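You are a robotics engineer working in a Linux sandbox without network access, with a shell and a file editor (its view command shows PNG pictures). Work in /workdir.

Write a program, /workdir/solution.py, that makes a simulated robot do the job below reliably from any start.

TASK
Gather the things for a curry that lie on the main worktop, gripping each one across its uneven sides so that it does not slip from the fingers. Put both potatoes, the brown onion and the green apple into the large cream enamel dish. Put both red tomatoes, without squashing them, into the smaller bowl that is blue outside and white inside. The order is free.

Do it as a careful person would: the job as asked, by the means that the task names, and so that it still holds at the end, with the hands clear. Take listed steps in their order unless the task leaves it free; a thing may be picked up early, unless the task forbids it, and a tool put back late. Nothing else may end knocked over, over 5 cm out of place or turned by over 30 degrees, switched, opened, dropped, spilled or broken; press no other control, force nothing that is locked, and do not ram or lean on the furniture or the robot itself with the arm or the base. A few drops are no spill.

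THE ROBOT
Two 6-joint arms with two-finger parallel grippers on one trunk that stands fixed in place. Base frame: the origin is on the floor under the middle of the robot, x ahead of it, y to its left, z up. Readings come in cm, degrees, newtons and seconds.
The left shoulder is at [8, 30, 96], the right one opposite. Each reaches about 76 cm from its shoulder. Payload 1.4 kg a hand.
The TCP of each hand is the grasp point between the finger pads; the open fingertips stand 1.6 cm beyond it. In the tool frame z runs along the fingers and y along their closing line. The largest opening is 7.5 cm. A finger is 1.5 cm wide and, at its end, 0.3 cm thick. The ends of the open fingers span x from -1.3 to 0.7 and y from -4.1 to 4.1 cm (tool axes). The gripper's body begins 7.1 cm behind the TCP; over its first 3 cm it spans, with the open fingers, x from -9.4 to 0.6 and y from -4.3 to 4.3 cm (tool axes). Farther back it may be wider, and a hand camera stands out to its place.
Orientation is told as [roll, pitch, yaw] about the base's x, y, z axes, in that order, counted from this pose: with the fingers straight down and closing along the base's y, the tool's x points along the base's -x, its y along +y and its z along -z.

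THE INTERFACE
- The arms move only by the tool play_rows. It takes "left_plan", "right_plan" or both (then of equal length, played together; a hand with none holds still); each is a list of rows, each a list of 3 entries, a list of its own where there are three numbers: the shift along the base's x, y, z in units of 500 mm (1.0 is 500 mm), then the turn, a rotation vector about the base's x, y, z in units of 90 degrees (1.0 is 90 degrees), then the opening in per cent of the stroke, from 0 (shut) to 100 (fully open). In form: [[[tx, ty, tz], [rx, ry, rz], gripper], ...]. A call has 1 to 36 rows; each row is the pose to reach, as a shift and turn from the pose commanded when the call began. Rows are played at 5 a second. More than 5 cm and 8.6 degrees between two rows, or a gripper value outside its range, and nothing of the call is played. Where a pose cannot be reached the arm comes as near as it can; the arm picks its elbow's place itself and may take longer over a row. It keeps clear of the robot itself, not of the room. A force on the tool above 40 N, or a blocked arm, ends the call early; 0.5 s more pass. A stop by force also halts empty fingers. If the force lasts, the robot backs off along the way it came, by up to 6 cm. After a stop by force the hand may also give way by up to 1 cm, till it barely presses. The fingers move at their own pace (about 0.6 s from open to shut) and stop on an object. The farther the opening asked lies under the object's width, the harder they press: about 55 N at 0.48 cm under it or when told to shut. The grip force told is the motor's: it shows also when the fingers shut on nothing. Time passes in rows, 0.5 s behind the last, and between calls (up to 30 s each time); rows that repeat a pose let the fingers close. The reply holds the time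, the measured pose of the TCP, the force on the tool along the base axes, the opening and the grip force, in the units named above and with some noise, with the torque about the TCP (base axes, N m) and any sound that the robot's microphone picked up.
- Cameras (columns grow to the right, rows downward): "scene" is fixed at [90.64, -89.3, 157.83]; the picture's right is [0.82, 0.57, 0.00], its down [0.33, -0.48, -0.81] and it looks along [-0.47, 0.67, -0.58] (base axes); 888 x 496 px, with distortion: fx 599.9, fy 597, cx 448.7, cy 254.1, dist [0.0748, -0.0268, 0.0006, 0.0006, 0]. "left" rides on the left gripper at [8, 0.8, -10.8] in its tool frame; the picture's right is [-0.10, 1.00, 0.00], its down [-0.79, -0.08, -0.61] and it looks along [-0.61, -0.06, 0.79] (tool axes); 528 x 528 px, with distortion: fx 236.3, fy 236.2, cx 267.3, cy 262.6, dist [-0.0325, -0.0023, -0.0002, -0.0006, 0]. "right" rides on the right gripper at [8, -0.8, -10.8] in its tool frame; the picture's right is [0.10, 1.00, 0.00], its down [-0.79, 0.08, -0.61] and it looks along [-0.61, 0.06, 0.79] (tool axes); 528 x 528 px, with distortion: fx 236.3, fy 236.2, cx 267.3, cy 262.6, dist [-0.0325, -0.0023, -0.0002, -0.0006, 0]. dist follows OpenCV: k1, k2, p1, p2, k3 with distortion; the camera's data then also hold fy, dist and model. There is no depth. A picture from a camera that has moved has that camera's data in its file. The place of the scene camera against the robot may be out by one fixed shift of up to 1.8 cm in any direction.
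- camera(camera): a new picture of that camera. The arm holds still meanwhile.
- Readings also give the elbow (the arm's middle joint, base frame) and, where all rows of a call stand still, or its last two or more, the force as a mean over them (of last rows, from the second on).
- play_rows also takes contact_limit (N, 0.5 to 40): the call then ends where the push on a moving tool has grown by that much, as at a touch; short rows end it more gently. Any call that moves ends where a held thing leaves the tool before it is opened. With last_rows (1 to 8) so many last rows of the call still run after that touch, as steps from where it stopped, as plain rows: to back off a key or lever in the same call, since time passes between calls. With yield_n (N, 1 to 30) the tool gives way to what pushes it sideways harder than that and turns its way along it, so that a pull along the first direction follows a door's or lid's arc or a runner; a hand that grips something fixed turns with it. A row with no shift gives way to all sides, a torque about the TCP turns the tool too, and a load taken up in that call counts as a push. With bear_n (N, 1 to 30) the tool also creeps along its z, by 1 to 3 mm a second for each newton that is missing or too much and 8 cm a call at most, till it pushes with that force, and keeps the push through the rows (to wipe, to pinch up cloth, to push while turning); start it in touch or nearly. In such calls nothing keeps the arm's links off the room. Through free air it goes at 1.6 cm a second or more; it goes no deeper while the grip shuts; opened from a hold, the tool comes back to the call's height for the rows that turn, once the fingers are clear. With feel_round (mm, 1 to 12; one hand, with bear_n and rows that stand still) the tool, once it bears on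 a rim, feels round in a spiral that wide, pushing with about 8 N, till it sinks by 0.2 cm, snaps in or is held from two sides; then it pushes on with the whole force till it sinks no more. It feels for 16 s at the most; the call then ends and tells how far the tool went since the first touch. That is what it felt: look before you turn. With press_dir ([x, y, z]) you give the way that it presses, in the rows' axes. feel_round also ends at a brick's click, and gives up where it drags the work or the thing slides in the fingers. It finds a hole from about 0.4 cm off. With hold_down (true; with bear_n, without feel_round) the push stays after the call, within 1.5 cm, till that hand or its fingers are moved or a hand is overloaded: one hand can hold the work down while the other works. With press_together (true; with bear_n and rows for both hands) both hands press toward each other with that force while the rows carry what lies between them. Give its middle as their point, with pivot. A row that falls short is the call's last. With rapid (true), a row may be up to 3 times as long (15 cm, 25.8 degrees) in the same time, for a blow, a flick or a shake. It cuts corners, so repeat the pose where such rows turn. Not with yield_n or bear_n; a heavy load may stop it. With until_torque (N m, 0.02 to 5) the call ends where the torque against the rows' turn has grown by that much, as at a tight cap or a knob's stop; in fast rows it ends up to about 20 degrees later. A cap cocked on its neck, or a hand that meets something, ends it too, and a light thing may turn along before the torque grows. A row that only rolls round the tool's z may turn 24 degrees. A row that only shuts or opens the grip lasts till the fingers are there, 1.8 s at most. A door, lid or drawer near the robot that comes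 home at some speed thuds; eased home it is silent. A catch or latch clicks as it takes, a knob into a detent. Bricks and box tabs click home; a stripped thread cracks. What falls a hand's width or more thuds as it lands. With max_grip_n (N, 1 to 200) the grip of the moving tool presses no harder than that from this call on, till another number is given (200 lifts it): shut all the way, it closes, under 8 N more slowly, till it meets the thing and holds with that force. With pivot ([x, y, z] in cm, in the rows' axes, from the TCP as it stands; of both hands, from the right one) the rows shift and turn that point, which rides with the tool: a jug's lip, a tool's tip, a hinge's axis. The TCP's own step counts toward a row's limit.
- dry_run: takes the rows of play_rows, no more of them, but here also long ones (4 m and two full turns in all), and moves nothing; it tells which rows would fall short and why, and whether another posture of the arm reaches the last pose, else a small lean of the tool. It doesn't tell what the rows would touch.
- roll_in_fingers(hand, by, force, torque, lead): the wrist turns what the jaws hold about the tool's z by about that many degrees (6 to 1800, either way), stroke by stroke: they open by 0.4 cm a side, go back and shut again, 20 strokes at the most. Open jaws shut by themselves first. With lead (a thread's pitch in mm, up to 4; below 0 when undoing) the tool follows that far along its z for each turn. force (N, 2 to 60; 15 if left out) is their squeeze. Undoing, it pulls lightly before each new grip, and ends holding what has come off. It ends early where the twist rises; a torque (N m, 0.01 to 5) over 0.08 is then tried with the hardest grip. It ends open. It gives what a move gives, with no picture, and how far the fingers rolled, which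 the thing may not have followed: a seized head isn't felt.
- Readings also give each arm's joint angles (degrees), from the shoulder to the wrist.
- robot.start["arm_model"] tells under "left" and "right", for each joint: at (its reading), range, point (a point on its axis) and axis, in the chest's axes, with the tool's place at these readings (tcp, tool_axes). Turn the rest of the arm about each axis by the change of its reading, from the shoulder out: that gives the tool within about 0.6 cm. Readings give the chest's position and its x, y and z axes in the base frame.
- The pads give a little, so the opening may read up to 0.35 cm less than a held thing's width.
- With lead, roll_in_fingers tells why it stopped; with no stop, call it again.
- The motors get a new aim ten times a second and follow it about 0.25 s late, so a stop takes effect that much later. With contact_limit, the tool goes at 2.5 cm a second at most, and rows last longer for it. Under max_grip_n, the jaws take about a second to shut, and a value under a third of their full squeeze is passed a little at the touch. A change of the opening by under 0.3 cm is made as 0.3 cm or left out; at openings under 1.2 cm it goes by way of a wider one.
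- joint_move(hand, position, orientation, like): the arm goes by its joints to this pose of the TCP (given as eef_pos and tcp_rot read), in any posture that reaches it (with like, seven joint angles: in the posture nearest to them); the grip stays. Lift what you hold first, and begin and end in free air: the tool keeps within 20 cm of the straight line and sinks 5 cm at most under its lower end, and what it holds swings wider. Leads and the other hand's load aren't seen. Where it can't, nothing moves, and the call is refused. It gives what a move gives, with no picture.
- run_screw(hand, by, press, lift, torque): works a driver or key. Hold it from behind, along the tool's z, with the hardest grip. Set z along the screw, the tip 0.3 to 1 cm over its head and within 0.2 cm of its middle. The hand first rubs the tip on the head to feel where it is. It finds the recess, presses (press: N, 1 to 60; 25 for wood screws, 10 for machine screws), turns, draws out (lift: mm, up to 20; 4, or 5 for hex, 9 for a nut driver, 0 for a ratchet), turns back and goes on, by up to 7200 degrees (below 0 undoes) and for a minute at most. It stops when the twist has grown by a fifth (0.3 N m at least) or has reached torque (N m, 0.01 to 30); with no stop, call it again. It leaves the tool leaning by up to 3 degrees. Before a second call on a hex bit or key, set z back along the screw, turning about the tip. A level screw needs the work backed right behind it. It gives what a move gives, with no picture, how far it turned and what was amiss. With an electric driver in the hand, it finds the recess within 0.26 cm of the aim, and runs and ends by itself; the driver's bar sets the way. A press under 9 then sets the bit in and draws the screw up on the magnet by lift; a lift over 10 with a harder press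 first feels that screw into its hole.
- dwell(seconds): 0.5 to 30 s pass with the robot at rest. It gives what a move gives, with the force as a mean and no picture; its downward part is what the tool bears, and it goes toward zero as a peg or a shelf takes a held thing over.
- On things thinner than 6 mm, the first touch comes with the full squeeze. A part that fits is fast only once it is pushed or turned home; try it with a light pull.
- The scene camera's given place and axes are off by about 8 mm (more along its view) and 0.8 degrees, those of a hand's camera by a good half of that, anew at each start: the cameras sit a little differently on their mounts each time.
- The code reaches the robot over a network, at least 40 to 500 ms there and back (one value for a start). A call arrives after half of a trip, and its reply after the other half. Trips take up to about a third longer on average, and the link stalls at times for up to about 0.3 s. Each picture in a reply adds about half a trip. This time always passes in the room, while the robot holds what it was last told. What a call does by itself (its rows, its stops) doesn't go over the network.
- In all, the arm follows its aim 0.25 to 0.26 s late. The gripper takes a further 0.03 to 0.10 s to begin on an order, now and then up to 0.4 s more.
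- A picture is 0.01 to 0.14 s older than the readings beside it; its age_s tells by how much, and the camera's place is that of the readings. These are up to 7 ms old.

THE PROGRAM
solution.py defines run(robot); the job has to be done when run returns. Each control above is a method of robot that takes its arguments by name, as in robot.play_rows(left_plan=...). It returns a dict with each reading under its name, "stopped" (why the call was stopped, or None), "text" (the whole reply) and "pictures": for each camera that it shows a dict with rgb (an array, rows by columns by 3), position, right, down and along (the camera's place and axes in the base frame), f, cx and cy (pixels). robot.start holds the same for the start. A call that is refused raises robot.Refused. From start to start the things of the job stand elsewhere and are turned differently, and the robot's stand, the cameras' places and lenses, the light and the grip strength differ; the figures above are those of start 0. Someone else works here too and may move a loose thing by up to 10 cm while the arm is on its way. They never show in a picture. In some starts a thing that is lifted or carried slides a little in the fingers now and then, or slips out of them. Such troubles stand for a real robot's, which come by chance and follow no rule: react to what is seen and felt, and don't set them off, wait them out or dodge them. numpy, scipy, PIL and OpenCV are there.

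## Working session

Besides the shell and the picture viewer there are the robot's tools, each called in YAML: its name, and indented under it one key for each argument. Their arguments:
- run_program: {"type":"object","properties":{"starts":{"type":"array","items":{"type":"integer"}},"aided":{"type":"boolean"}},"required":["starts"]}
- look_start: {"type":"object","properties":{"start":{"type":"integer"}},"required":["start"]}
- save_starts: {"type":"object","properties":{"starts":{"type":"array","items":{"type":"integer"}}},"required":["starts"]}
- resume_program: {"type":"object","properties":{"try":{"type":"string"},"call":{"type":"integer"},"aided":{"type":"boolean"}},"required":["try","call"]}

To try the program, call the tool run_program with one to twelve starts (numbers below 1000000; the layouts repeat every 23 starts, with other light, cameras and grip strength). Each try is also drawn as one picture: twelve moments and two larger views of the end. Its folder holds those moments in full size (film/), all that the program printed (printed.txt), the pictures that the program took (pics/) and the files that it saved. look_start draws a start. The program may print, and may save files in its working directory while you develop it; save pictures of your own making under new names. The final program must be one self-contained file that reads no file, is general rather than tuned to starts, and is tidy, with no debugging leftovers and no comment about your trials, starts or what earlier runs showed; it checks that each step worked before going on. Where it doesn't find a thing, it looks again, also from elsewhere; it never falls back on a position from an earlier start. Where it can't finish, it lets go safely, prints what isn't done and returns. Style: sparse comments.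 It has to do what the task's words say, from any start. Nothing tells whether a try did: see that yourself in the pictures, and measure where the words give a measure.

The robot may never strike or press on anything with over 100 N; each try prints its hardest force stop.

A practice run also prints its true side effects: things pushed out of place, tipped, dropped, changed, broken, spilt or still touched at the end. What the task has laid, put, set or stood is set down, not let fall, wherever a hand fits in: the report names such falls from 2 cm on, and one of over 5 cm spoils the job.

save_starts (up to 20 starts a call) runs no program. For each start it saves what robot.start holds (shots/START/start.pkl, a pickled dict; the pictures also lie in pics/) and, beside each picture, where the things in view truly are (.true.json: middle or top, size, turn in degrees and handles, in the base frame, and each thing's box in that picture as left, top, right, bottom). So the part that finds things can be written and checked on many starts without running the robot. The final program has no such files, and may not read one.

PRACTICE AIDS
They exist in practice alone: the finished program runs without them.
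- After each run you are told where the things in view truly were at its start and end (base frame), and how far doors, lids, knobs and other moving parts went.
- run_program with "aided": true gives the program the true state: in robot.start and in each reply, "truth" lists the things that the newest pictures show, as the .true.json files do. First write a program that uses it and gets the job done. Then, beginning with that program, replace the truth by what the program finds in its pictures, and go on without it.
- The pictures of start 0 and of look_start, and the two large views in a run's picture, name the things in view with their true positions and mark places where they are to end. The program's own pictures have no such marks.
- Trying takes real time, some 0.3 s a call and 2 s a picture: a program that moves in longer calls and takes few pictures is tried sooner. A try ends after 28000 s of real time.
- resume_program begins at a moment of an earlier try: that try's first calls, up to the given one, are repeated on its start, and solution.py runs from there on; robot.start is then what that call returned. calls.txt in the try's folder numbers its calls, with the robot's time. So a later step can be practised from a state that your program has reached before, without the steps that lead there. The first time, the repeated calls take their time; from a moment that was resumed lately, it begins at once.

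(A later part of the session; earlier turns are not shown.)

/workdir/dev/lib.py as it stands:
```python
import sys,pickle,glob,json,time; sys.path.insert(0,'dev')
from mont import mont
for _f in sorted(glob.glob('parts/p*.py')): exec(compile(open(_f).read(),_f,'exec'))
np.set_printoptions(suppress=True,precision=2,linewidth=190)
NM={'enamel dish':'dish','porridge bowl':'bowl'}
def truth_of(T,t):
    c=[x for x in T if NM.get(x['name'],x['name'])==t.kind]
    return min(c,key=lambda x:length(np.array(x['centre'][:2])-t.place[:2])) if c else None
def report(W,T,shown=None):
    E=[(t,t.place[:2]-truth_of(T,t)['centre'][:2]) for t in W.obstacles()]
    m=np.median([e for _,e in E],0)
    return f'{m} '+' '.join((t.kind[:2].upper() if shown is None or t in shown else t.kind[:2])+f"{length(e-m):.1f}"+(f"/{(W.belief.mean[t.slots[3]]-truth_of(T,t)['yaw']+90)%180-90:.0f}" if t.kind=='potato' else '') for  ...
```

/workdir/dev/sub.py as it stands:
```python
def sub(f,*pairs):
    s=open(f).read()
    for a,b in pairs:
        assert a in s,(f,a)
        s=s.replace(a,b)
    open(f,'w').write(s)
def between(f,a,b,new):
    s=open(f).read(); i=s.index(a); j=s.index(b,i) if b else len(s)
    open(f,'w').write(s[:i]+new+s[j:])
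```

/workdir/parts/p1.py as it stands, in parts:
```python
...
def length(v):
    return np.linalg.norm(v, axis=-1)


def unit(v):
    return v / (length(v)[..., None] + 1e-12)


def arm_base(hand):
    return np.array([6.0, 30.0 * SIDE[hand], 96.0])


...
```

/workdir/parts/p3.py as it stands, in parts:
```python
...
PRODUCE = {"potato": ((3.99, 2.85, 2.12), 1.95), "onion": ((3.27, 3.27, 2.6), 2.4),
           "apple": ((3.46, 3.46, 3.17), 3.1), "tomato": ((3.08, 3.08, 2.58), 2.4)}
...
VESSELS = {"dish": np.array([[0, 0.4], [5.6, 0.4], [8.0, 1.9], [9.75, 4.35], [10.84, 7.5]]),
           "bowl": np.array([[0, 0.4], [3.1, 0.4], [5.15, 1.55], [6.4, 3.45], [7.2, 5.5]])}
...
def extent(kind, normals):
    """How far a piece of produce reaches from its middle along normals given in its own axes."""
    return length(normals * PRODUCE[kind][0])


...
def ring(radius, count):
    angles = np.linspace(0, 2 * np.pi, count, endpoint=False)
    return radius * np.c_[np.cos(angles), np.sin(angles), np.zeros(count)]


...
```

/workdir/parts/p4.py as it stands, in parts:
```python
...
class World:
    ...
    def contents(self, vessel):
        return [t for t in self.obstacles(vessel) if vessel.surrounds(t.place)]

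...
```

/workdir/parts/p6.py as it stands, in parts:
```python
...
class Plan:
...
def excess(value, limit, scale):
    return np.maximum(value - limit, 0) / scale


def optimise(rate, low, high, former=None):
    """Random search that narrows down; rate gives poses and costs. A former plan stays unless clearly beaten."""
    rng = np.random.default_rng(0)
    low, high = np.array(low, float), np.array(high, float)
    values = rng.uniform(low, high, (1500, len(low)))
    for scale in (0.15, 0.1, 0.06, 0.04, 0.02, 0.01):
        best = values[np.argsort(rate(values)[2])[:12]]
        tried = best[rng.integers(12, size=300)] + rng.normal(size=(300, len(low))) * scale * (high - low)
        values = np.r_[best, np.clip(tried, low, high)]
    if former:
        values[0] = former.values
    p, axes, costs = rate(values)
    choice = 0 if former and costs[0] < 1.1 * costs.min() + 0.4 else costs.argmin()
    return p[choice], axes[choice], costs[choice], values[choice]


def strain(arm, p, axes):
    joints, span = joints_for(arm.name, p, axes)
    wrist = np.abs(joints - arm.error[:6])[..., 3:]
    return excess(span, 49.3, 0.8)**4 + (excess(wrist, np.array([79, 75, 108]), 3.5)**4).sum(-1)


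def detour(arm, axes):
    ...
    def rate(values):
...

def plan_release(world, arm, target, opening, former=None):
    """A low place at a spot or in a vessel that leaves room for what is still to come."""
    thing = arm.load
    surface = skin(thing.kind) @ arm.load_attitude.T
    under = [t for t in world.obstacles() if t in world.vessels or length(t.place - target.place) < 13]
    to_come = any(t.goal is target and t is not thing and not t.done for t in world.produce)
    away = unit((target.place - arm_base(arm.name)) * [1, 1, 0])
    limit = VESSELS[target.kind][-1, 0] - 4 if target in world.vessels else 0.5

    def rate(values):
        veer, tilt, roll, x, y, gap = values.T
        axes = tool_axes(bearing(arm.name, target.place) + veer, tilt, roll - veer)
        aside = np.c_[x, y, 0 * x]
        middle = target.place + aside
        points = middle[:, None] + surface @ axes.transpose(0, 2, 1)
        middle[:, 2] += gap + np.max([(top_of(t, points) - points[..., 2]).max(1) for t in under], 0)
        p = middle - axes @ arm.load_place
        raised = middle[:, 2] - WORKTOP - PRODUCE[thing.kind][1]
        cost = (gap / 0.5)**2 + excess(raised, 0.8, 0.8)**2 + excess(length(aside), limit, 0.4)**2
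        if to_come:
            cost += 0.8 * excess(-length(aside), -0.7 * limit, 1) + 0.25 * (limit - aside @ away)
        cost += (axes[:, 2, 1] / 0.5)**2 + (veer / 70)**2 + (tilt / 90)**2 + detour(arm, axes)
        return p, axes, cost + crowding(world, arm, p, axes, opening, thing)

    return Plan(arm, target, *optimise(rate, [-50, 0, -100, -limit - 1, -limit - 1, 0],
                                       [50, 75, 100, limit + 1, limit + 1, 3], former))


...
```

View /workdir/pics/show.png

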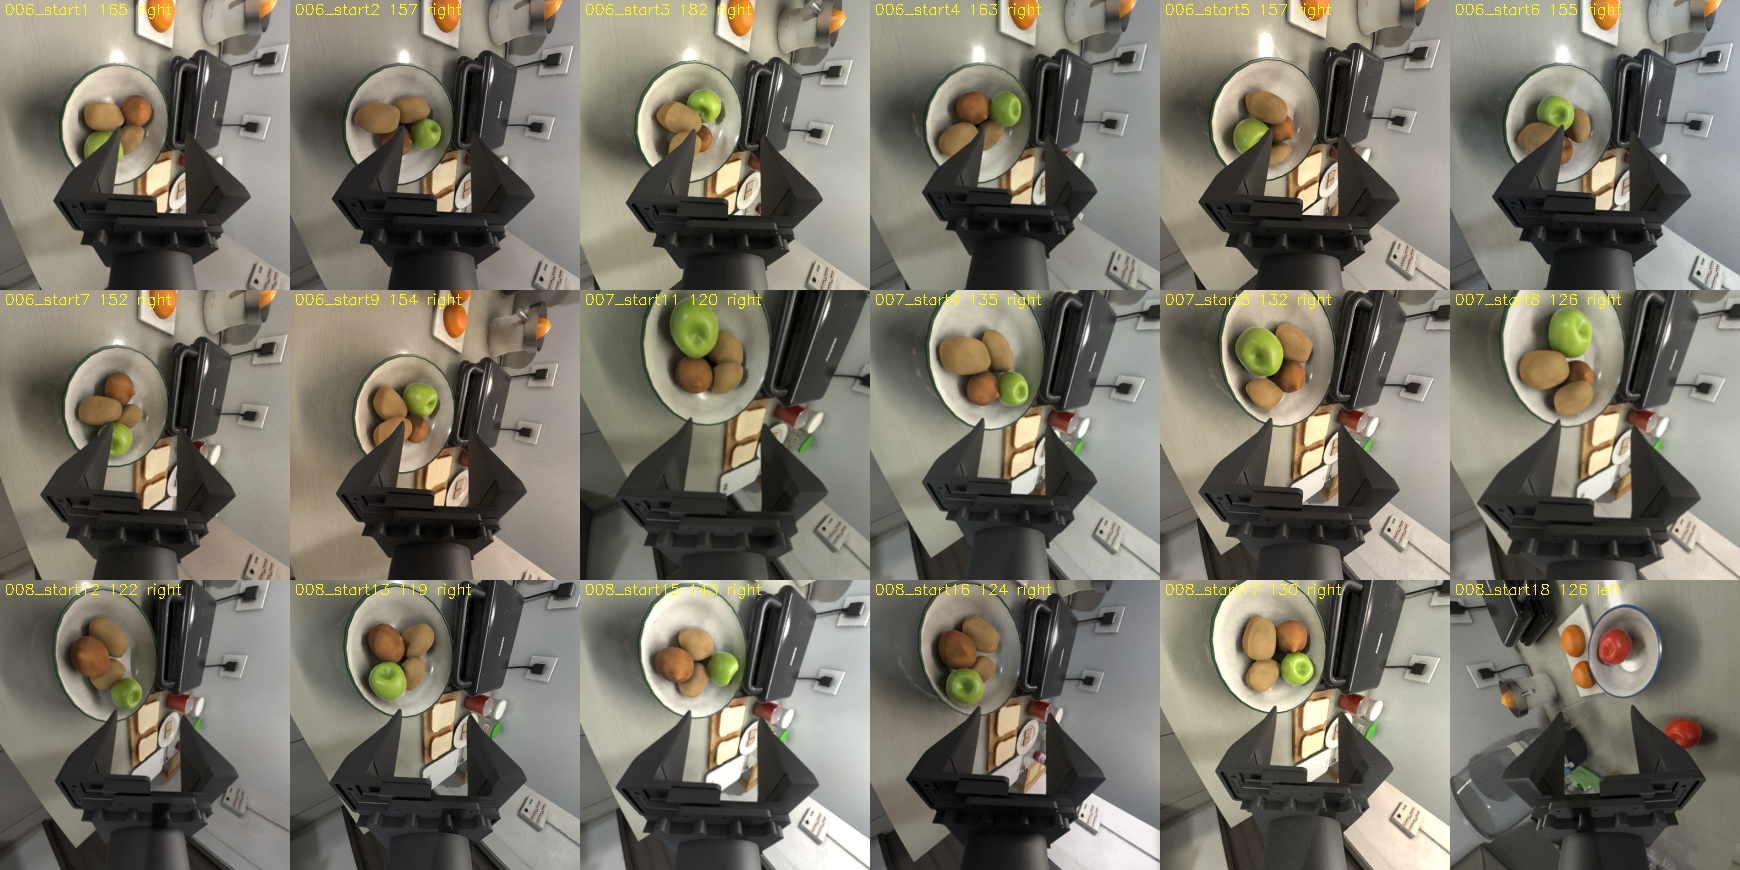

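```bash
cd /workdir && cat > dev/slots.py <<'E'
# planned release slot and where the contents were seen afterwards (relative to the vessel)
import sys,re,numpy as np
np.set_printoptions(suppress=True,precision=1)
for run in sys.argv[1:]:
    print(run); plan=None; held=False
    for l in open(f'{run}/trace.txt'):
        if l.startswith('PLAN') and 'load at' in l: plan=l; held=True
        if 'SETBACK' in l: print('    ',l.strip()[:100])
        if ' look ' in l and 'scene' not in l and 'LOAD' not in l and held:
            held=False
            it=[(k,np.array(v.split(),float)) for k,v in re.findall(r'(\w\w)\[([^\]]*)\]',l)]
            v=[p for k,p in it if k==plan.split()[2][:2]]
            s=' '.join(f'{k}{p-v[0]*[1,1,0]}' for k,p in it if k not in('di','bo') and np.hypot(*(p-v[0])[:2])<9) if v else 'no vessel'
            print('  ',' '.join(plan.split()[2:6]),np.array(re.search(r'load at \[(.*)\]',plan)[1].split(),float),'->',s)
E
python3 dev/slots.py runs/007* runs/008_start1[2356789] | grep -v SETBACK; cat dev/t_plan.py
```

```text
runs/007_start11
   dish c2.3 tilt24 slope-5 [-3.5 -2.  93.3] -> on[-3.1 -2.  93.3]
   dish c3.4 tilt36 slope11 [ 1.4  3.4 93.6] -> on[-3.1 -2.2 93.2] po[ 2.   2.7 93.3]
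   dish c4.4 tilt26 slope15 [-3.3  4.6 94.8] -> on[-3.2 -2.2 93.4] po[ 3.1  1.9 92.7] ap[-3.3  4.8 94.6]
   dish c9.2 tilt41 slope-29 [ 4.6 -2.9 94.6] -> on[-3.1 -2.2 93.4] ap[-3.3  4.4 94.9] po[ 3.3 -0.5 94.6]
   bowl c1.6 tilt43 slope-3 [ 1.4 -0.7 93.6] -> to[ 1.6 -1.5 93.6]
   bowl c4.3 tilt32 slope3 [-2.7  1.9 94.7] -> to[ 2.  -1.5 93.5] to[-2.3  2.1 94. ]
runs/007_start4
   dish c4.4 tilt45 slope12 [-1.   2.8 93.7] -> po[-0.2  2.1 93.4]
   dish c3.9 tilt41 slope-15 [-1.2 -3.4 93.9] -> po[ 0.4  2.1 92.7] on[-1.4 -3.7 93.3]
   dish c10.6 tilt41 slope8 [-4.2  2.1 95. ] -> on[-1.4 -3.6 93.3] po[ 2.1  2.7 92.7] po[-4.5  1.7 93.4]
   dish c12.4 tilt54 slope-23 [ 3.9 -3.3 96.3] -> ap[ 4.8 -3.8 94.8] po[ 1.5  2.8 93.4] on[-1.4 -3.8 93.2] po[-4.6  1.5 93.5]
   bowl c1.3 tilt53 slope1 [ 2.3 -0.1 93.6] -> to[ 2.4 -0.4 93.9]
   bowl c4.7 tilt43 slope-0 [-2.3  1.3 94.8] -> to[ 2.8 -0.5 93.6] to[-2.6  1.1 93.9]
runs/007_start5
   dish c3.5 tilt47 slope-8 [ 1.4 -2.3 93.4] -> on[ 1.6 -2.3 93.5]
   dish c3.6 tilt48 slope21 [ 0.5  4.2 93.7] -> on[ 1.9 -2.7 93. ] po[ 1.8  3.4 93.8]
   dish c3.6 tilt43 slope7 [-2.9  1.  94.4] -> po[ 2.5  3.6 93.1] ap[-4.3  0.7 94.3] on[ 2.  -2.5 93. ]
   dish c9.9 tilt44 slope-20 [-3.5 -5.7 94.8] -> po[ 2.9  3.8 93.2] ap[-4.1  1.4 94.1] po[-3.  -5.3 93. ] on[ 2.6 -1.9 93. ]
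   bowl c0.9 tilt51 slope0 [ 2.  -0.7 93.4] -> to[ 2.3 -0.7 93.7]
   bowl c4.4 tilt42 slope-0 [-2.5  0.6 94.4] -> to[-2.9  0.4 94. ] to[ 3.  -0.8 93.3]
runs/007_start8
   dish c3.0 tilt45 slope-9 [ 1.1 -2.7 93.4] -> on[ 1.2 -3.  93.6]
   dish c5.3 tilt49 slope16 [-1.1  3.4 94.4] -> on[ 1.6 -3.1 93. ] ap[-1.   3.9 94.4]
   dish c3.6 tilt34 slope-3 [-4.3 -1.4 93.5] -> ap[-0.4  4.2 94. ] on[ 2.1 -3.2 93. ] po[-3.9 -1.7 93.8]
   dish c18.8 tilt43 slope-19 [-0.6 -6.5 96. ] -> ap[ 0.   4.4 94. ] po[-4.5 -1.3 94. ] on[ 2.4 -2.6 93.2] po[ 0.6 -6.4 94.3]
   bowl c1.3 tilt50 slope-0 [ 1.9 -0.8 93.6] -> to[ 2.5 -1.1 93.7]
   bowl c5.7 tilt39 slope4 [-1.9  1.9 94.9] -> to[-2.4  1.7 94. ] to[ 2.7 -1.2 93.6]
runs/008_start12
   dish c5.5 tilt51 slope-7 [-0.2 -1.6 93.1] -> po[ 0.  -1.2 93.3]
   dish c9.9 tilt52 slope32 [ 1.4  5.3 94. ] -> po[ 0.3  4.7 93.8] po[ 0.2 -1.4 92.9]
   dish c11.5 tilt48 slope5 [-3.5  1.4 95.3] -> po[ 0.6  4.7 93.9] po[ 0.  -1.7 92.8] on[-3.9  1.6 94. ]
   dish c15.0 tilt59 slope-10 [ 1.1 -4.4 96.9] -> po[ 0.8  4.7 93.6] ap[ 2.5 -6.  95.6] po[ 0.1 -1.8 92.8] on[-3.9  1.6 94.4]
   bowl c10.3 tilt58 slope-0 [-3.5  0.  94.7] -> to[-1.5 -0.1 93.8]
   bowl c14.0 tilt68 slope23 [ 3.6 -0.7 95.8] -> to[-1.7  0.  93.1] to[ 4.5 -1.1 94.4]
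runs/008_start13
   dish c2.9 tilt45 slope-9 [ 1.9 -3.1 92.9] -> po[ 1.5 -3.1 93. ]
   dish c9.0 tilt42 slope35 [ 4.   3.2 94.7] -> po[ 2.1 -2.9 92.7] po[ 4.8  4.4 94.3]
   dish c4.8 tilt37 slope10 [-2.2  2.4 93.6] -> po[ 2. -3. 93.] on[-2.5  2.8 93.2] po[ 3.9  4.  94.3]
   dish c4.2 tilt38 slope-22 [-3.9 -4.2 95.2] -> ap[-4.  -3.4 94.7] po[ 2.4 -2.5 92.9] on[-2.6  3.2 92.9] po[ 3.8  3.9 94. ]
   bowl c3.0 tilt53 slope1 [ 2.  -0.4 93.8] -> to[ 2.8 -0.7 93.8]
   bowl c6.6 tilt41 slope1 [-2.5  1.6 95.2] -> to[ 2.9 -0.8 93.8] to[-2.6  1.1 93.7]
runs/008_start15
   dish c5.3 tilt41 slope1 [-0.8  1.9 93. ] -> po[-0.6  2.  93.1]
   dish c6.4 tilt33 slope-19 [-2.4 -3.8 94. ] -> po[-0.1  2.8 92.6] po[-1.  -3.2 93.6]
   dish c7.4 tilt34 slope-2 [-4.5 -0.5 94.7] -> po[ 0.  -3.5 92.7] po[ 0.1  3.  92.7] on[-4.7 -0.8 93.6]
   dish c11.6 tilt54 slope1 [ 1.5 -0.3 96.5] -> po[ 0.6  3.3 92.6] po[ 0.1 -4.  92.5] on[-4.6 -0.8 93.7] ap[ 5.4 -0.9 95.5]
   bowl c2.5 tilt46 slope-2 [ 1.7 -0.3 93.7] -> to[ 1.8 -0.6 93.6]
   bowl c4.2 tilt36 slope0 [-3.   1.2 94.7] -> to[ 2.7 -0.7 93.4] to[-3.   0.8 94.1]
runs/008_start16
   dish c8.3 tilt57 slope-17 [ 1.1 -2.8 93.7] -> po[ 0.8 -3.  93.5]
   dish c7.0 tilt58 slope26 [ 0.7  4.8 93.7] -> po[ 1.  -3.  93.1] po[ 1.2  4.5 94. ]
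   dish c11.4 tilt51 slope7 [-3.   1.4 95.1] -> po[ 1.2 -3.  93.1] po[ 1.7  4.6 93.5] on[-3.5  0.7 93.9]
   dish c15.4 tilt63 slope-21 [-2.1 -5.5 96.8] -> ap[-2.7 -5.2 94.8] po[ 2.   4.6 93.5] on[-3.3  1.1 93.4]
   bowl c6.3 tilt57 slope-4 [ 1.8 -1.1 93.9] -> to[ 1.6 -1.  93.5]
   bowl c6.2 tilt48 slope3 [-3.   1.3 95. ] -> to[ 1.7 -1.1 93.5] to[-2.8  1.4 94.1]
runs/008_start17
   dish c3.1 tilt27 slope-9 [-2.8 -3.9 93. ] -> po[-2.4 -3.5 92.9]
   dish c5.9 tilt17 slope16 [-0.5  2.6 93.6] -> po[-2.2 -3.5 92.7] po[-0.8  2.3 93.5]
   dish c6.3 tilt39 slope-20 [ 4.4  4.2 94.9] -> po[-2.2 -3.6 92.6] on[ 4.5  3.3 93.6] po[-2.3  2.5 93.7]
   dish c3.7 tilt39 slope23 [ 5.3 -2.9 95.1] -> ap[ 5.  -2.5 94.7] po[-2.2 -3.5 92.8] po[-2.6  2.6 94. ] on[ 4.5  3.5 93.9]
   bowl c3.0 tilt48 slope2 [ 1.7 -0.3 93.7] -> to[ 2.1 -0.3 93.6]
   bowl c6.0 tilt34 slope-1 [-2.7  1.4 95. ] -> to[ 2.3 -0.5 93.5] to[-3.   0.6 93.7]
runs/008_start18
   dish c4.3 tilt43 slope-5 [ 1.8 -2.1 93.1] -> po[ 1.4 -2.  93.4]
   dish c4.1 tilt44 slope15 [ 0.9  3.7 93.6] -> po[ 1.9 -2.3 92.5] on[ 1.2  3.9 93.2]
   dish c4.9 tilt37 slope-15 [-3.8 -2.2 94.6] -> ap[-3.8 -1.8 94. ] on[ 1.5  3.7 92.9] po[ 3.  -2.5 92.4]
   bowl c4.4 tilt49 slope-3 [ 0.7 -1.4 93.7] -> to[ 1.3 -2.1 93.8]
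   dish c9.2 tilt40 slope11 [-3.6  4.6 95.1] -> ap[-3.6 -2.3 94. ] po[ 3.2 -2.6 92.7] po[-3.5  4.3 93.8] on[ 1.4  3.8 93. ]
   bowl c4.7 tilt41 slope0 [-2.5  1.5 94.8] -> to[ 1.4 -2.1 93.6] to[-1.9  1.8 94. ]
runs/008_start19
   dish c4.3 tilt51 slope-19 [ 3.  -3.4 93.9] -> po[ 3.8 -2.1 94.1]
   dish c5.9 tilt56 slope22 [ 0.8  4.  94.1] -> po[ 4.3 -2.3 93.5] po[ 1.6  3.  93.5]
   dish c6.6 tilt42 slope3 [-2.7 -0.2 93.4] -> po[ 4.3 -2.5 93.7] po[ 2.2  3.2 92.9] on[-2.9 -0.6 92.9]
   worktop c0.4 tilt44 slope0 [ 0.1 -0.4 93.2] -> no vessel
   bowl c2.1 tilt49 slope-1 [ 1.9 -1.  93.7] -> to[ 2.1 -1.3 93.7]
   bowl c4.3 tilt37 slope-1 [-2.8  0.5 94.5] -> to[ 2.4 -1.3 93.4] to[-2.7  0.3 94. ]
exec(open('dev/lib.py').read())
class R: pass
def desc(a,pl):
    p,ax=pl.pose(0);q,span=joints_for(a.name,p,ax)
    return f"c{pl.cost:4.1f} tilt{np.degrees(np.arccos(-ax[2,2])):3.0f} slope{np.degrees(np.arcsin(ax[2,1])):4.0f} q456 {q[3:].round()} span{span:5.1f} h{pl.height}"
for d in map(int,sys.argv[1:]):
    r=R();r.start=s=pickle.load(open(f'shots/{d}/start.pkl','rb'))
    B=Belief();W=World(B);c=SceneCamera(B,s['pictures']['scene'])
    W.observe(c,c.view(s['pictures']['scene']))
    A={h:Arm(r,B,h) for h in SIDE}
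    print(d,'dish',W.dish.place[:2],'bowl',W.bowl.place[:2])
    for t in sorted([t for t in W.produce if t.known],key=lambda t:t.place[0]):
        a=A['left' if t.kind=='tomato' else 'right'];t0=time.time()
        g=plan_grasp(W,a,t);p,ax=g.pose(0);t1=time.time();dg=desc(a,g);was=t.place[:2].round()
        a.load,a.load_place,a.load_attitude=t,ax.T@(t.place-p),ax.T@t.attitude
        pl=plan_release(W,a,t.goal,min(7.5,2*PRODUCE[t.kind][0][1]+1.0));p,ax=pl.pose(0);m=p+ax@a.load_place;at=ax@a.load_attitude
        print(f'  {t.kind[:3]} {was} {dg} | {desc(a,pl)} at {(m-t.goal.place)[:2].round(1)} up {m[2]-90-PRODUCE[t.kind][1]:.1f} {t1-t0:.1f}s {time.time()-t1:.1f}s')
        m[2]=min(m[2],91.2+PRODUCE[t.kind][1]);t.expect(m,np.degrees(np.arctan2(at[1,0],at[0,0])),1,1);a.load=None
```

```bash
cd /workdir && sed -i "s/c\['yaw'\]/c.get('yaw',0)/" dev/t_pack.py && time python3 dev/t_pack.py v ppoa tt && python3 dev/t_pack.py q aopp oapp popa apop
```

```text
 0 [ 66. -26.] | p c 1.1 ( 0.8, 3.1) up1.0 g0.2 t44 | p c 2.3 ( 3.2,-3.1) up1.3 g0.4 t47 | o c 3.2 (-2.8,-3.7) up1.7 g0.2 t46 | a c 6.1 (-4.8, 2.7) up2.5 g0.1 t36
 1 [ 66. -21.] | p c 2.5 ( 2.9,-2.6) up1.7 g0.0 t47 | p c 2.9 ( 2.3, 3.5) up1.6 g0.4 t48 | o c 2.3 (-2.7,-3.9) up1.7 g0.0 t39 | a c 6.1 (-2.3, 1.6) up2.6 g0.1 t45
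 2 [ 66. -21.] | p c 2.9 ( 2.5,-3.0) up1.7 g0.0 t46 | p c 2.9 ( 2.0, 3.8) up1.4 g0.5 t46 | o c 2.3 (-3.2,-2.8) up1.5 g0.0 t37 | a c10.2 (-2.9, 3.1) up3.1 g0.0 t51
 3 [ 66. -16.] | p c 2.8 ( 2.6,-3.2) up1.8 g0.0 t48 | p c 3.4 ( 1.7, 2.9) up1.5 g0.3 t58 | o c 2.7 (-4.0, 2.5) up1.6 g0.0 t41 | a c 6.4 (-3.1,-4.3) up2.4 g0.5 t45
 4 [ 66. -21.] | p c 2.4 ( 0.6, 3.9) up1.7 g0.1 t45 | p c 1.9 ( 2.5,-2.3) up1.3 g0.1 t48 | o c 3.1 (-3.2,-3.7) up1.8 g0.0 t43 | a c 7.0 (-4.5, 3.0) up2.6 g0.0 t37
 5 [ 66. -21.] | p c 5.3 ( 2.2,-2.9) up2.3 g0.0 t46 | p c 5.3 ( 3.4, 3.9) up2.0 g0.0 t41 | o c 1.2 (-2.3, 2.8) up1.3 g0.1 t41 | a c 4.7 (-3.0,-3.9) up1.9 g0.4 t36
 6 [ 66. -21.] | p c 2.6 ( 2.4,-3.1) up1.7 g0.0 t47 | p c 2.9 ( 2.0, 3.0) up1.6 g0.4 t53 | o c 2.1 (-3.6, 1.9) up1.7 g0.2 t37 | a c 6.6 (-3.1,-4.6) up2.4 g0.0 t46
 7 [ 66. -21.] | p c 1.2 ( 2.2,-3.2) up1.2 g0.2 t47 | p c 4.9 ( 3.4, 4.1) up2.0 g0.0 t42 | o c 1.4 (-2.1, 3.1) up1.4 g0.0 t43 | a c 5.1 (-3.6,-3.9) up2.2 g0.1 t50
 8 [ 66. -21.] | p c 1.4 ( 2.0,-2.9) up1.0 g0.0 t46 | p c 2.2 ( 1.6, 3.1) up1.3 g0.3 t49 | o c 4.7 (-3.4,-3.0) up2.4 g0.0 t37 | a c 6.0 (-4.2, 4.0) up2.4 g0.2 t41
 9 [ 66. -11.] | p c 5.2 ( 0.3, 4.0) up2.3 g0.0 t49 | p c 3.6 ( 3.0,-2.4) up1.3 g0.4 t57 | o c 5.6 (-2.5,-3.6) up2.4 g0.2 t46 | a c 4.2 (-4.6, 3.1) up2.1 g0.0 t43
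11 [ 61. -26.] | p c 1.8 ( 2.8, 2.6) up1.5 g0.0 t37 | p c 4.0 ( 2.7,-3.3) up1.8 g0.2 t29 | o c 0.5 (-3.0,-3.1) up1.1 g0.0 t27 | a c 2.4 (-3.3, 3.5) up1.6 g0.0 t28
12 [ 71. -26.] | p c 1.8 ( 1.0,-3.0) up1.5 g0.1 t54 | p c 5.6 ( 1.6, 2.8) up2.3 g0.4 t58 | o c 8.5 (-3.5, 3.8) up2.9 g0.0 t52 | a c11.8 (-4.3,-3.1) up3.3 g0.4 t46
13 [ 66. -26.] | p c 0.8 ( 1.3,-3.1) up1.1 g0.1 t44 | p c 1.8 ( 2.0, 3.1) up1.2 g0.3 t47 | o c 3.6 (-3.5, 3.5) up2.0 g0.1 t41 | a c 7.6 (-4.3,-2.9) up2.7 g0.0 t33
14 [ 66. -21.] | p c 2.4 ( 3.0,-2.7) up1.7 g0.0 t48 | p c 1.9 ( 1.0, 3.8) up1.2 g0.4 t46 | o c 2.1 (-3.8, 0.8) up1.7 g0.0 t36 | a c 7.4 (-1.8,-5.5) up2.6 g0.0 t46
15 [ 66. -21.] | p c 2.6 ( 2.3,-3.2) up1.7 g0.0 t46 | p c 1.9 ( 1.4, 2.5) up1.5 g0.0 t49 | o c 3.0 (-3.1,-2.5) up1.9 g0.1 t44 | a c 6.8 (-4.0, 4.5) up2.4 g0.0 t36
16 [ 71. -16.] | p c 1.2 ( 0.5,-1.6) up1.0 g0.0 t55 | p c15.9 (-3.0,-4.6) up3.8 g0.1 t56 | o c16.1 (-2.8, 0.2) up3.9 g0.3 t56 | a c18.2 ( 1.7,-4.1) up4.1 g0.0 t66
17 [ 61. -26.] | p c 1.6 ( 2.7,-2.7) up1.5 g0.0 t38 | p c 2.3 ( 3.2, 3.4) up1.6 g0.0 t25 | o c 0.8 (-2.2, 2.6) up1.0 g0.2 t30 | a c 0.9 (-3.6,-3.5) up1.3 g0.1 t22
18 [ 66. -26.] | p c 3.5 ( 3.7, 2.3) up1.7 g0.1 t36 | p c 3.1 ( 1.3,-3.8) up1.4 g0.2 t42 | o c 1.3 (-1.8, 3.3) up1.3 g0.0 t41 | a c 5.3 (-4.4,-3.2) up2.3 g0.0 t38
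19 [ 66. -16.] | p c 3.2 ( 3.0,-2.8) up1.8 g0.0 t48 | p c 3.7 ( 1.9, 3.1) up1.9 g0.1 t51 | o c 3.4 (-3.1, 1.1) up2.0 g0.4 t40 | a c 8.5 (-1.8,-5.5) up2.9 g0.1 t51
20 [ 66. -16.] | p c 3.2 ( 3.2,-2.7) up1.8 g0.0 t49 | p c 6.1 ( 1.3, 2.7) up2.3 g0.1 t46 | o c 1.5 (-2.3,-3.0) up1.4 g0.0 t41 | a c11.6 (-3.0, 2.4) up3.3 g0.1 t54
21 [ 71. -21.] | p c 2.7 ( 0.8,-3.7) up1.6 g0.4 t54 | p c 7.5 ( 1.1, 1.3) up2.6 g0.1 t54 | o c 6.6 (-2.9, 4.5) up2.3 g0.0 t51 | a c12.4 (-4.9,-0.4) up3.2 g0.0 t48
22 [ 71. -21.] | p c 3.7 ( 0.4,-3.9) up1.9 g0.0 t53 | p c 4.6 ( 1.4, 3.4) up1.5 g0.5 t57 | o c 8.6 (-3.9, 3.9) up2.8 g0.0 t53 | a c12.3 (-2.4,-0.9) up3.5 g0.1 t53
ppoa cost mean [2.53 4.13 3.85 7.63] max [ 5.25 15.95 16.09 18.24] up [1.6  1.74 1.9  2.62] [2.32 3.79 3.87 4.12] gap [0.37 0.5  0.39 0.46]
 0 [64.  7.] | t c 5.8 ( 3.0, 1.9) up2.1 g0.1 t54 | t c 5.8 (-2.2, 1.0) up2.6 g0.0 t45
 1 [63. 11.] | t c 6.1 ( 0.5, 3.6) up2.2 g0.0 t54 | t c 3.4 ( 2.6,-1.5) up2.1 g0.0 t47
 2 [63. 13.] | t c 3.2 ( 2.1,-1.0) up1.5 g0.5 t48 | t c 5.1 (-2.7, 1.3) up2.4 g0.0 t36
 3 [64. 17.] | t c 2.1 ( 1.6,-0.1) up1.2 g0.3 t47 | t c 8.5 (-3.2, 1.5) up2.6 g0.0 t36
 4 [64. 12.] | t c 3.2 ( 2.0,-1.0) up1.5 g0.5 t53 | t c 6.1 (-2.7, 0.9) up2.5 g0.0 t38
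 5 [64. 12.] | t c 5.6 ( 2.4, 2.7) up2.1 g0.0 t48 | t c 5.3 (-2.5, 0.9) up2.5 g0.0 t39
 6 [63. 19.] | t c 5.9 ( 1.3, 3.3) up2.0 g0.1 t42 | t c 4.0 ( 1.6,-2.0) up1.9 g0.0 t44
 7 [63. 14.] | t c 2.7 ( 2.3,-0.5) up1.4 g0.5 t46 | t c 5.6 (-2.8, 1.1) up2.5 g0.1 t37
 8 [64. 12.] | t c 5.9 ( 1.1, 3.4) up2.1 g0.0 t55 | t c 4.0 ( 1.2,-2.1) up2.0 g0.0 t51
 9 [64. 22.] | t c 3.2 ( 2.1,-1.0) up1.5 g0.5 t49 | t c 5.1 (-3.1, 0.3) up2.4 g0.0 t34
11 [60.  7.] | t c 5.8 ( 1.9,-3.1) up2.0 g0.1 t42 | t c 2.8 (-0.6, 1.7) up1.9 g0.0 t36
12 [70.  7.] | t c 9.0 ( 0.6,-3.6) up2.5 g0.4 t62 | t c 9.4 (-3.4,-0.1) up2.3 g0.1 t54
13 [62. 13.] | t c 2.8 ( 2.3,-0.8) up1.3 g0.5 t46 | t c 4.6 (-2.9, 0.9) up2.4 g0.0 t34
14 [63. 13.] | t c 2.3 ( 2.3,-0.0) up1.3 g0.4 t49 | t c 4.6 (-3.1,-0.2) up2.2 g0.0 t35
15 [64. 12.] | t c 5.8 ( 2.7, 2.4) up2.1 g0.0 t55 | t c 4.2 (-1.6,-1.0) up2.3 g0.1 t42
16 [70. 17.] | t c 5.9 ( 1.0,-3.4) up2.1 g0.1 t59 | t c 7.1 ( 2.0, 3.0) up2.3 g0.3 t60
17 [60.  7.] | t c 2.5 ( 2.0,-0.5) up1.4 g0.6 t42 | t c 6.3 (-2.7, 1.5) up2.6 g0.0 t34
18 [64.  7.] | t c 5.6 ( 1.4,-3.3) up2.0 g0.0 t52 | t c 5.9 (-0.2, 2.0) up2.4 g0.5 t47
19 [64. 17.] | t c 2.7 ( 2.2, 0.1) up1.4 g0.5 t50 | t c 5.4 (-3.0,-0.4) up2.5 g0.0 t36
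20 [64. 17.] | t c 2.6 ( 2.2, 0.1) up1.3 g0.4 t48 | t c 5.3 (-3.0, 0.1) up2.2 g0.0 t35
21 [70. 12.] | t c 6.2 ( 2.7, 2.3) up2.0 g0.0 t62 | t c 7.6 (-2.1,-2.9) up2.1 g0.0 t58
22 [70. 12.] | t c 6.0 ( 2.6, 2.4) up2.0 g0.1 t59 | t c 8.2 (-2.0, 0.6) up2.8 g0.0 t51
tt cost mean [4.59 5.65] max [9.03 9.41] up [1.77 2.35] [2.51 2.81] gap [0.57 0.46]
aopp cost mean [ 1.64  7.15  5.12 10.32] max [ 5.78 14.25 15.66 23.25] up [0.99 2.   2.18 2.97] [1.47 3.36 3.68 4.62] gap [0.78 0.9  0.34 0.56]
oapp cost mean [1.86 5.27 4.87 9.6 ] max [10.66 11.87 22.99 17.51] up [1.17 1.89 2.09 2.97] [2.57 3.17 4.22 3.94] gap [0.55 0.68 0.54 0.2 ]
popa cost mean [2.53 4.19 4.45 8.94] max [ 5.25 14.96 13.28 15.61] up [1.6  1.7  2.01 2.8 ] [2.32 3.61 3.62 3.84] gap [0.37 0.58 0.54 0.78]
apop cost mean [ 1.64  5.75  4.89 10.92] max [ 5.78 15.13 14.17 22.87] up [0.99 2.2  2.03 3.  ] [1.47 3.53 3.53 4.54] gap [0.78 0.77 0.56 0.34]
real	1m11.049s
user	1m56.658s
sys	0m14.471s
```

```bash
cd /workdir && python3 - <<'E'
exec(open('dev/sub.py').read())
between('parts/p6.py','def blocking(','def plan_release(','''def blocking(world, arm, vessel, middles, attitudes):
    """Cost of leaving only cramped or far places in a vessel for the pieces still to come."""
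    to_come = [t for t in world.produce if t.goal is vessel and not (t.held or t.done)]
    if not to_come:
        return 0
    places = vessel.place + ring(0.95 * VESSELS[vessel.kind][1, 0], 36)
    need = max(np.mean(PRODUCE[t.kind][0][:2]) for t in to_come)

    def cramp(kind, middle, attitude):
        apart = (places - middle) * [1, 1, 0]
        return excess(extent(kind, unit(apart) @ attitude) + need, length(apart), 1.0)**2

    reach = length(places - arm_base(arm.name))
    cost = 0.3 * (reach - reach.mean()) + cramp(arm.load.kind, middles[:, None], attitudes)
    cost += sum(cramp(t.kind, t.place, t.attitude) for t in world.contents(vessel))
    return sum(np.roll(cost, 9 * quarter, 1) for quarter in range(len(to_come))).min(1)


''')
between('parts/p6.py','def optimise(','def strain(','''def optimise(rate, low, high, former=None):
    """Random search that narrows down; rate gives poses and costs. A former plan stays unless clearly beaten."""
    rng = np.random.default_rng(0)
    low, high = np.array(low, float), np.array(high, float)
    values = rng.uniform(low, high, (2000, len(low)))
    values = values[np.argsort(rate(values)[2])]
    if former:
        values[20] = former.values
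    for count, scale in ((48, 0.12), (40, 0.08), (30, 0.06), (20, 0.04), (12, 0.03), (8, 0.02), (4, 0.01)):
        tried = values[:count, None] + rng.normal(size=(count, 480 // count, len(low))) * scale * (high - low)
        tried[:, 0] = values[:count]
        tried = np.clip(tried, low, high)
        costs = rate(np.concatenate(tried))[2].reshape(count, -1)
        values = tried[np.arange(count), costs.argmin(1)][np.argsort(costs.min(1))]
    if former:
        values[1] = former.values
    p, axes, costs = rate(values)
    choice = 1 if former and costs[1] < costs[0] + 0.1 * abs(costs[0]) + 0.6 else 0
    return p[choice], axes[choice], costs[choice], values[choice]


''')
sub('parts/p6.py',('blocking(world, arm, target, middle)','blocking(world, arm, target, middle, axes @ arm.load_attitude)'))
sub('dev/t_pack.py',('m[None])','m[None],at[None])'))
E
time python3 dev/t_pack.py v ppoa tt
```

```text
 0 [ 66. -26.] | p c 2.3 ( 2.0, 2.8) up1.7 g0.0 t49 | p c 2.6 (-4.1, 2.7) up1.7 g0.0 t42 | o c 2.5 ( 1.6,-3.4) up1.5 g0.4 t45 | a c10.2 (-4.6,-1.7) up3.2 g0.0 t43
 1 [ 66. -21.] | p c 2.3 ( 2.4,-2.4) up1.8 g0.0 t48 | p c 3.5 ( 2.2, 3.9) up1.6 g0.6 t50 | o c 1.9 (-3.5, 2.9) up1.6 g0.0 t39 | a c 6.6 (-2.5,-4.7) up2.6 g0.1 t53
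 2 [ 66. -21.] | p c 2.4 ( 1.6, 3.5) up1.7 g0.0 t47 | p c 3.0 ( 2.9,-2.4) up1.7 g0.0 t58 | o c 2.1 (-2.6,-3.2) up1.6 g0.0 t38 | a c 5.3 (-4.0, 3.8) up2.4 g0.1 t37
 3 [ 66. -16.] | p c 2.7 ( 2.1,-3.3) up1.8 g0.0 t48 | p c 5.2 ( 2.8, 2.9) up2.1 g0.2 t57 | o c 2.9 (-2.8, 3.1) up1.9 g0.0 t46 | a c 5.3 (-3.5,-3.8) up2.4 g0.1 t43
 4 [ 66. -21.] | p c 2.0 ( 0.9, 3.8) up1.6 g0.0 t45 | p c 4.1 ( 3.5,-2.3) up1.6 g0.5 t48 | o c 3.0 (-2.2,-4.4) up1.9 g0.2 t38 | a c 3.9 (-4.5, 2.2) up2.1 g0.0 t36
 5 [ 66. -21.] | p c 2.1 ( 2.8,-2.8) up1.6 g0.0 t50 | p c 5.5 ( 2.7, 4.7) up1.8 g0.4 t46 | o c 1.5 (-2.9,-2.8) up1.3 g0.0 t38 | a c 6.6 (-3.1, 4.0) up2.5 g0.3 t45
 6 [ 66. -21.] | p c 2.3 ( 1.2, 3.5) up1.7 g0.0 t46 | p c 5.2 ( 4.4,-1.9) up2.2 g0.0 t49 | o c 1.3 (-1.0,-3.1) up1.4 g0.0 t44 | a c 5.0 (-4.4, 3.0) up2.3 g0.0 t47
 7 [ 66. -21.] | p c 2.2 ( 3.1,-2.2) up1.5 g0.2 t51 | p c 2.6 ( 2.3, 3.9) up1.7 g0.1 t52 | o c 1.5 (-3.1, 2.2) up1.5 g0.0 t41 | a c 6.4 (-2.0,-4.5) up2.5 g0.1 t49
 8 [ 66. -21.] | p c 2.1 ( 1.9, 3.7) up1.4 g0.3 t48 | p c 2.0 ( 2.8,-2.9) up1.2 g0.2 t48 | o c 2.5 (-3.8, 2.5) up1.7 g0.3 t39 | a c 5.2 (-2.7,-5.1) up2.4 g0.0 t36
 9 [ 66. -11.] | p c 2.1 (-0.8, 4.1) up1.1 g0.3 t49 | p c 4.0 ( 1.3,-0.4) up2.1 g0.1 t47 | o c 4.7 ( 0.3,-5.5) up2.2 g0.0 t45 | a c 5.5 (-4.4,-0.2) up2.5 g0.1 t46
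11 [ 61. -26.] | p c 1.8 ( 2.1, 3.0) up1.6 g0.0 t39 | p c 1.9 ( 3.2,-4.2) up1.4 g0.1 t26 | o c 0.6 (-3.9, 2.2) up1.0 g0.2 t22 | a c 1.6 (-2.2,-4.7) up1.5 g0.1 t24
12 [ 71. -26.] | p c 2.4 ( 1.5,-3.2) up1.6 g0.2 t54 | p c 6.7 ( 2.3, 5.1) up1.8 g0.6 t60 | o c 2.7 (-2.2, 2.3) up1.8 g0.0 t50 | a c12.2 (-3.2,-4.8) up3.3 g0.2 t61
13 [ 66. -26.] | p c 1.7 ( 1.6, 3.5) up1.2 g0.3 t48 | p c 4.3 ( 3.9,-2.6) up1.7 g0.3 t43 | o c 1.0 (-1.4,-3.4) up1.2 g0.0 t37 | a c 4.2 (-4.3, 3.1) up2.1 g0.1 t34
14 [ 66. -21.] | p c 2.0 ( 0.4, 3.6) up1.6 g0.0 t44 | p c 2.4 (-4.1, 0.1) up1.7 g0.0 t35 | o c 5.6 ( 4.0,-1.9) up1.6 g0.7 t57 | a c 8.0 (-1.0,-4.2) up2.8 g0.1 t51
15 [ 66. -21.] | p c 2.5 ( 1.4, 2.8) up1.8 g0.0 t49 | p c 3.0 ( 3.2,-3.3) up1.7 g0.0 t53 | o c 1.9 (-2.6,-3.1) up1.5 g0.3 t36 | a c 5.8 (-4.0, 4.0) up2.5 g0.0 t36
16 [ 71. -16.] | p c 3.5 ( 0.2, 4.3) up1.8 g0.2 t56 | p c 8.4 (-2.9, 0.8) up2.9 g0.1 t54 | o c 8.0 ( 3.3,-3.8) up1.9 g0.8 t61 | a c 9.8 (-1.7,-5.5) up3.1 g0.1 t57
17 [ 61. -26.] | p c 1.7 ( 2.9,-2.3) up1.6 g0.1 t38 | p c 2.2 ( 2.3, 4.0) up1.6 g0.0 t45 | o c 0.5 (-2.9, 2.1) up1.2 g0.1 t26 | a c 4.0 (-4.1,-3.8) up2.2 g0.3 t24
18 [ 66. -26.] | p c 1.4 ( 2.7,-2.4) up1.3 g0.2 t49 | p c 4.6 ( 2.7, 4.0) up2.1 g0.0 t38 | o c 1.5 (-2.6, 3.0) up1.4 g0.2 t38 | a c 4.0 (-2.7,-4.9) up2.0 g0.1 t35
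19 [ 66. -16.] | p c 2.5 ( 2.3,-2.4) up1.8 g0.1 t48 | p c 3.4 ( 1.7, 4.2) up1.8 g0.1 t50 | o c 2.7 (-3.6, 2.7) up1.7 g0.1 t46 | a c 5.3 (-3.1,-4.5) up2.2 g0.0 t49
20 [ 66. -16.] | p c 2.1 (-0.4, 3.5) up1.7 g0.0 t44 | p c 8.4 ( 3.4,-0.6) up2.7 g0.1 t41 | o c 3.8 (-0.7,-4.1) up1.7 g0.2 t57 | a c 7.3 (-5.4, 1.4) up2.6 g0.0 t38
21 [ 71. -21.] | p c 2.2 ( 1.4,-3.5) up1.3 g0.1 t54 | p c 9.3 ( 0.8, 1.0) up2.9 g0.2 t57 | o c12.6 (-3.2, 4.0) up3.4 g0.3 t49 | a c 9.6 (-3.5,-2.7) up3.1 g0.2 t48
22 [ 71. -21.] | p c 4.1 ( 1.7,-2.9) up2.0 g0.0 t56 | p c 6.1 ( 2.1, 3.1) up2.3 g0.1 t59 | o c 8.3 (-2.5, 3.0) up3.0 g0.0 t51 | a c12.1 (-2.6,-4.0) up3.4 g0.0 t54
ppoa cost mean [2.3  4.48 3.32 6.54] max [ 4.08  9.31 12.6  12.24] up [1.6  1.92 1.72 2.53] [2.04 2.94 3.41 3.45] gap [0.27 0.61 0.84 0.33]
 0 [64.  7.] | t c 5.9 ( 2.1,-1.8) up1.8 g0.8 t56 | t c 7.2 (-2.5, 0.7) up2.7 g0.0 t44
 1 [63. 11.] | t c 2.7 ( 1.5,-1.2) up1.5 g0.5 t47 | t c 7.6 (-3.2, 1.0) up2.8 g0.0 t45
 2 [63. 13.] | t c 2.7 ( 2.0,-0.7) up1.5 g0.5 t46 | t c 5.4 (-2.8, 1.3) up2.5 g0.1 t35
 3 [64. 17.] | t c 2.7 ( 2.2,-0.7) up1.4 g0.5 t50 | t c 5.3 (-2.9, 0.4) up2.5 g0.0 t37
 4 [64. 12.] | t c 4.3 ( 2.0,-1.0) up1.7 g0.8 t51 | t c 6.0 (-2.6, 1.2) up2.5 g0.0 t38
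 5 [64. 12.] | t c 5.8 ( 1.8,-3.1) up1.9 g0.0 t46 | t c 5.1 (-0.8, 1.7) up2.4 g0.3 t43
 6 [63. 19.] | t c 2.3 ( 2.0, 0.2) up1.3 g0.4 t42 | t c 5.7 (-3.1, 0.7) up2.5 g0.0 t33
 7 [63. 14.] | t c 2.2 ( 1.7,-1.1) up1.3 g0.4 t47 | t c 6.0 (-2.5, 2.0) up2.5 g0.0 t35
 8 [64. 12.] | t c 4.8 ( 1.8,-1.7) up1.7 g0.7 t52 | t c 6.0 (-1.9, 2.0) up2.5 g0.0 t41
 9 [64. 22.] | t c 2.4 ( 1.8, 0.4) up1.4 g0.4 t44 | t c 6.4 (-3.4,-0.5) up2.5 g0.1 t39
11 [60.  7.] | t c 2.3 ( 1.4,-1.2) up1.3 g0.4 t44 | t c 7.0 (-2.6, 2.1) up2.7 g0.1 t39
12 [70.  7.] | t c 8.1 (-0.9,-3.5) up2.3 g0.0 t60 | t c 9.5 (-3.1, 1.4) up2.4 g0.3 t52
13 [62. 13.] | t c 2.1 ( 2.1,-0.7) up1.2 g0.4 t45 | t c 5.1 (-3.1, 0.5) up2.3 g0.0 t37
14 [63. 13.] | t c 2.2 ( 1.9,-1.0) up1.2 g0.4 t47 | t c 5.4 (-3.0, 1.1) up2.4 g0.3 t36
15 [64. 12.] | t c 3.2 ( 2.3,-0.6) up1.5 g0.6 t51 | t c 5.7 (-2.6, 1.5) up2.4 g0.1 t40
16 [70. 17.] | t c 7.4 ( 1.3, 3.3) up2.4 g0.3 t57 | t c 7.5 (-3.0, 0.4) up2.7 g0.1 t48
17 [60.  7.] | t c 2.0 ( 1.5,-1.4) up1.3 g0.4 t45 | t c 5.3 (-2.5, 1.9) up2.3 g0.0 t34
18 [64.  7.] | t c 4.0 ( 1.4,-1.4) up1.5 g0.6 t53 | t c 6.9 (-3.2, 1.0) up2.6 g0.1 t41
19 [64. 17.] | t c 3.3 ( 2.2,-0.5) up1.5 g0.6 t47 | t c 5.7 (-2.7, 1.2) up2.5 g0.3 t37
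20 [64. 17.] | t c 2.5 ( 1.6,-1.3) up1.3 g0.4 t50 | t c 6.9 (-2.7, 1.6) up2.5 g0.2 t40
21 [70. 12.] | t c 6.8 ( 2.4, 2.7) up2.2 g0.2 t61 | t c 7.9 (-0.5,-3.6) up2.4 g0.2 t58
22 [70. 12.] | t c 7.6 ( 1.7, 3.1) up2.4 g0.3 t58 | t c 7.1 (-0.8,-3.5) up2.3 g0.1 t56
tt cost mean [3.96 6.39] max [8.07 9.5 ] up [1.61 2.5 ] [2.36 2.82] gap [0.8  0.29]
real	1m46.264s
user	2m59.141s
sys	0m14.854s
```

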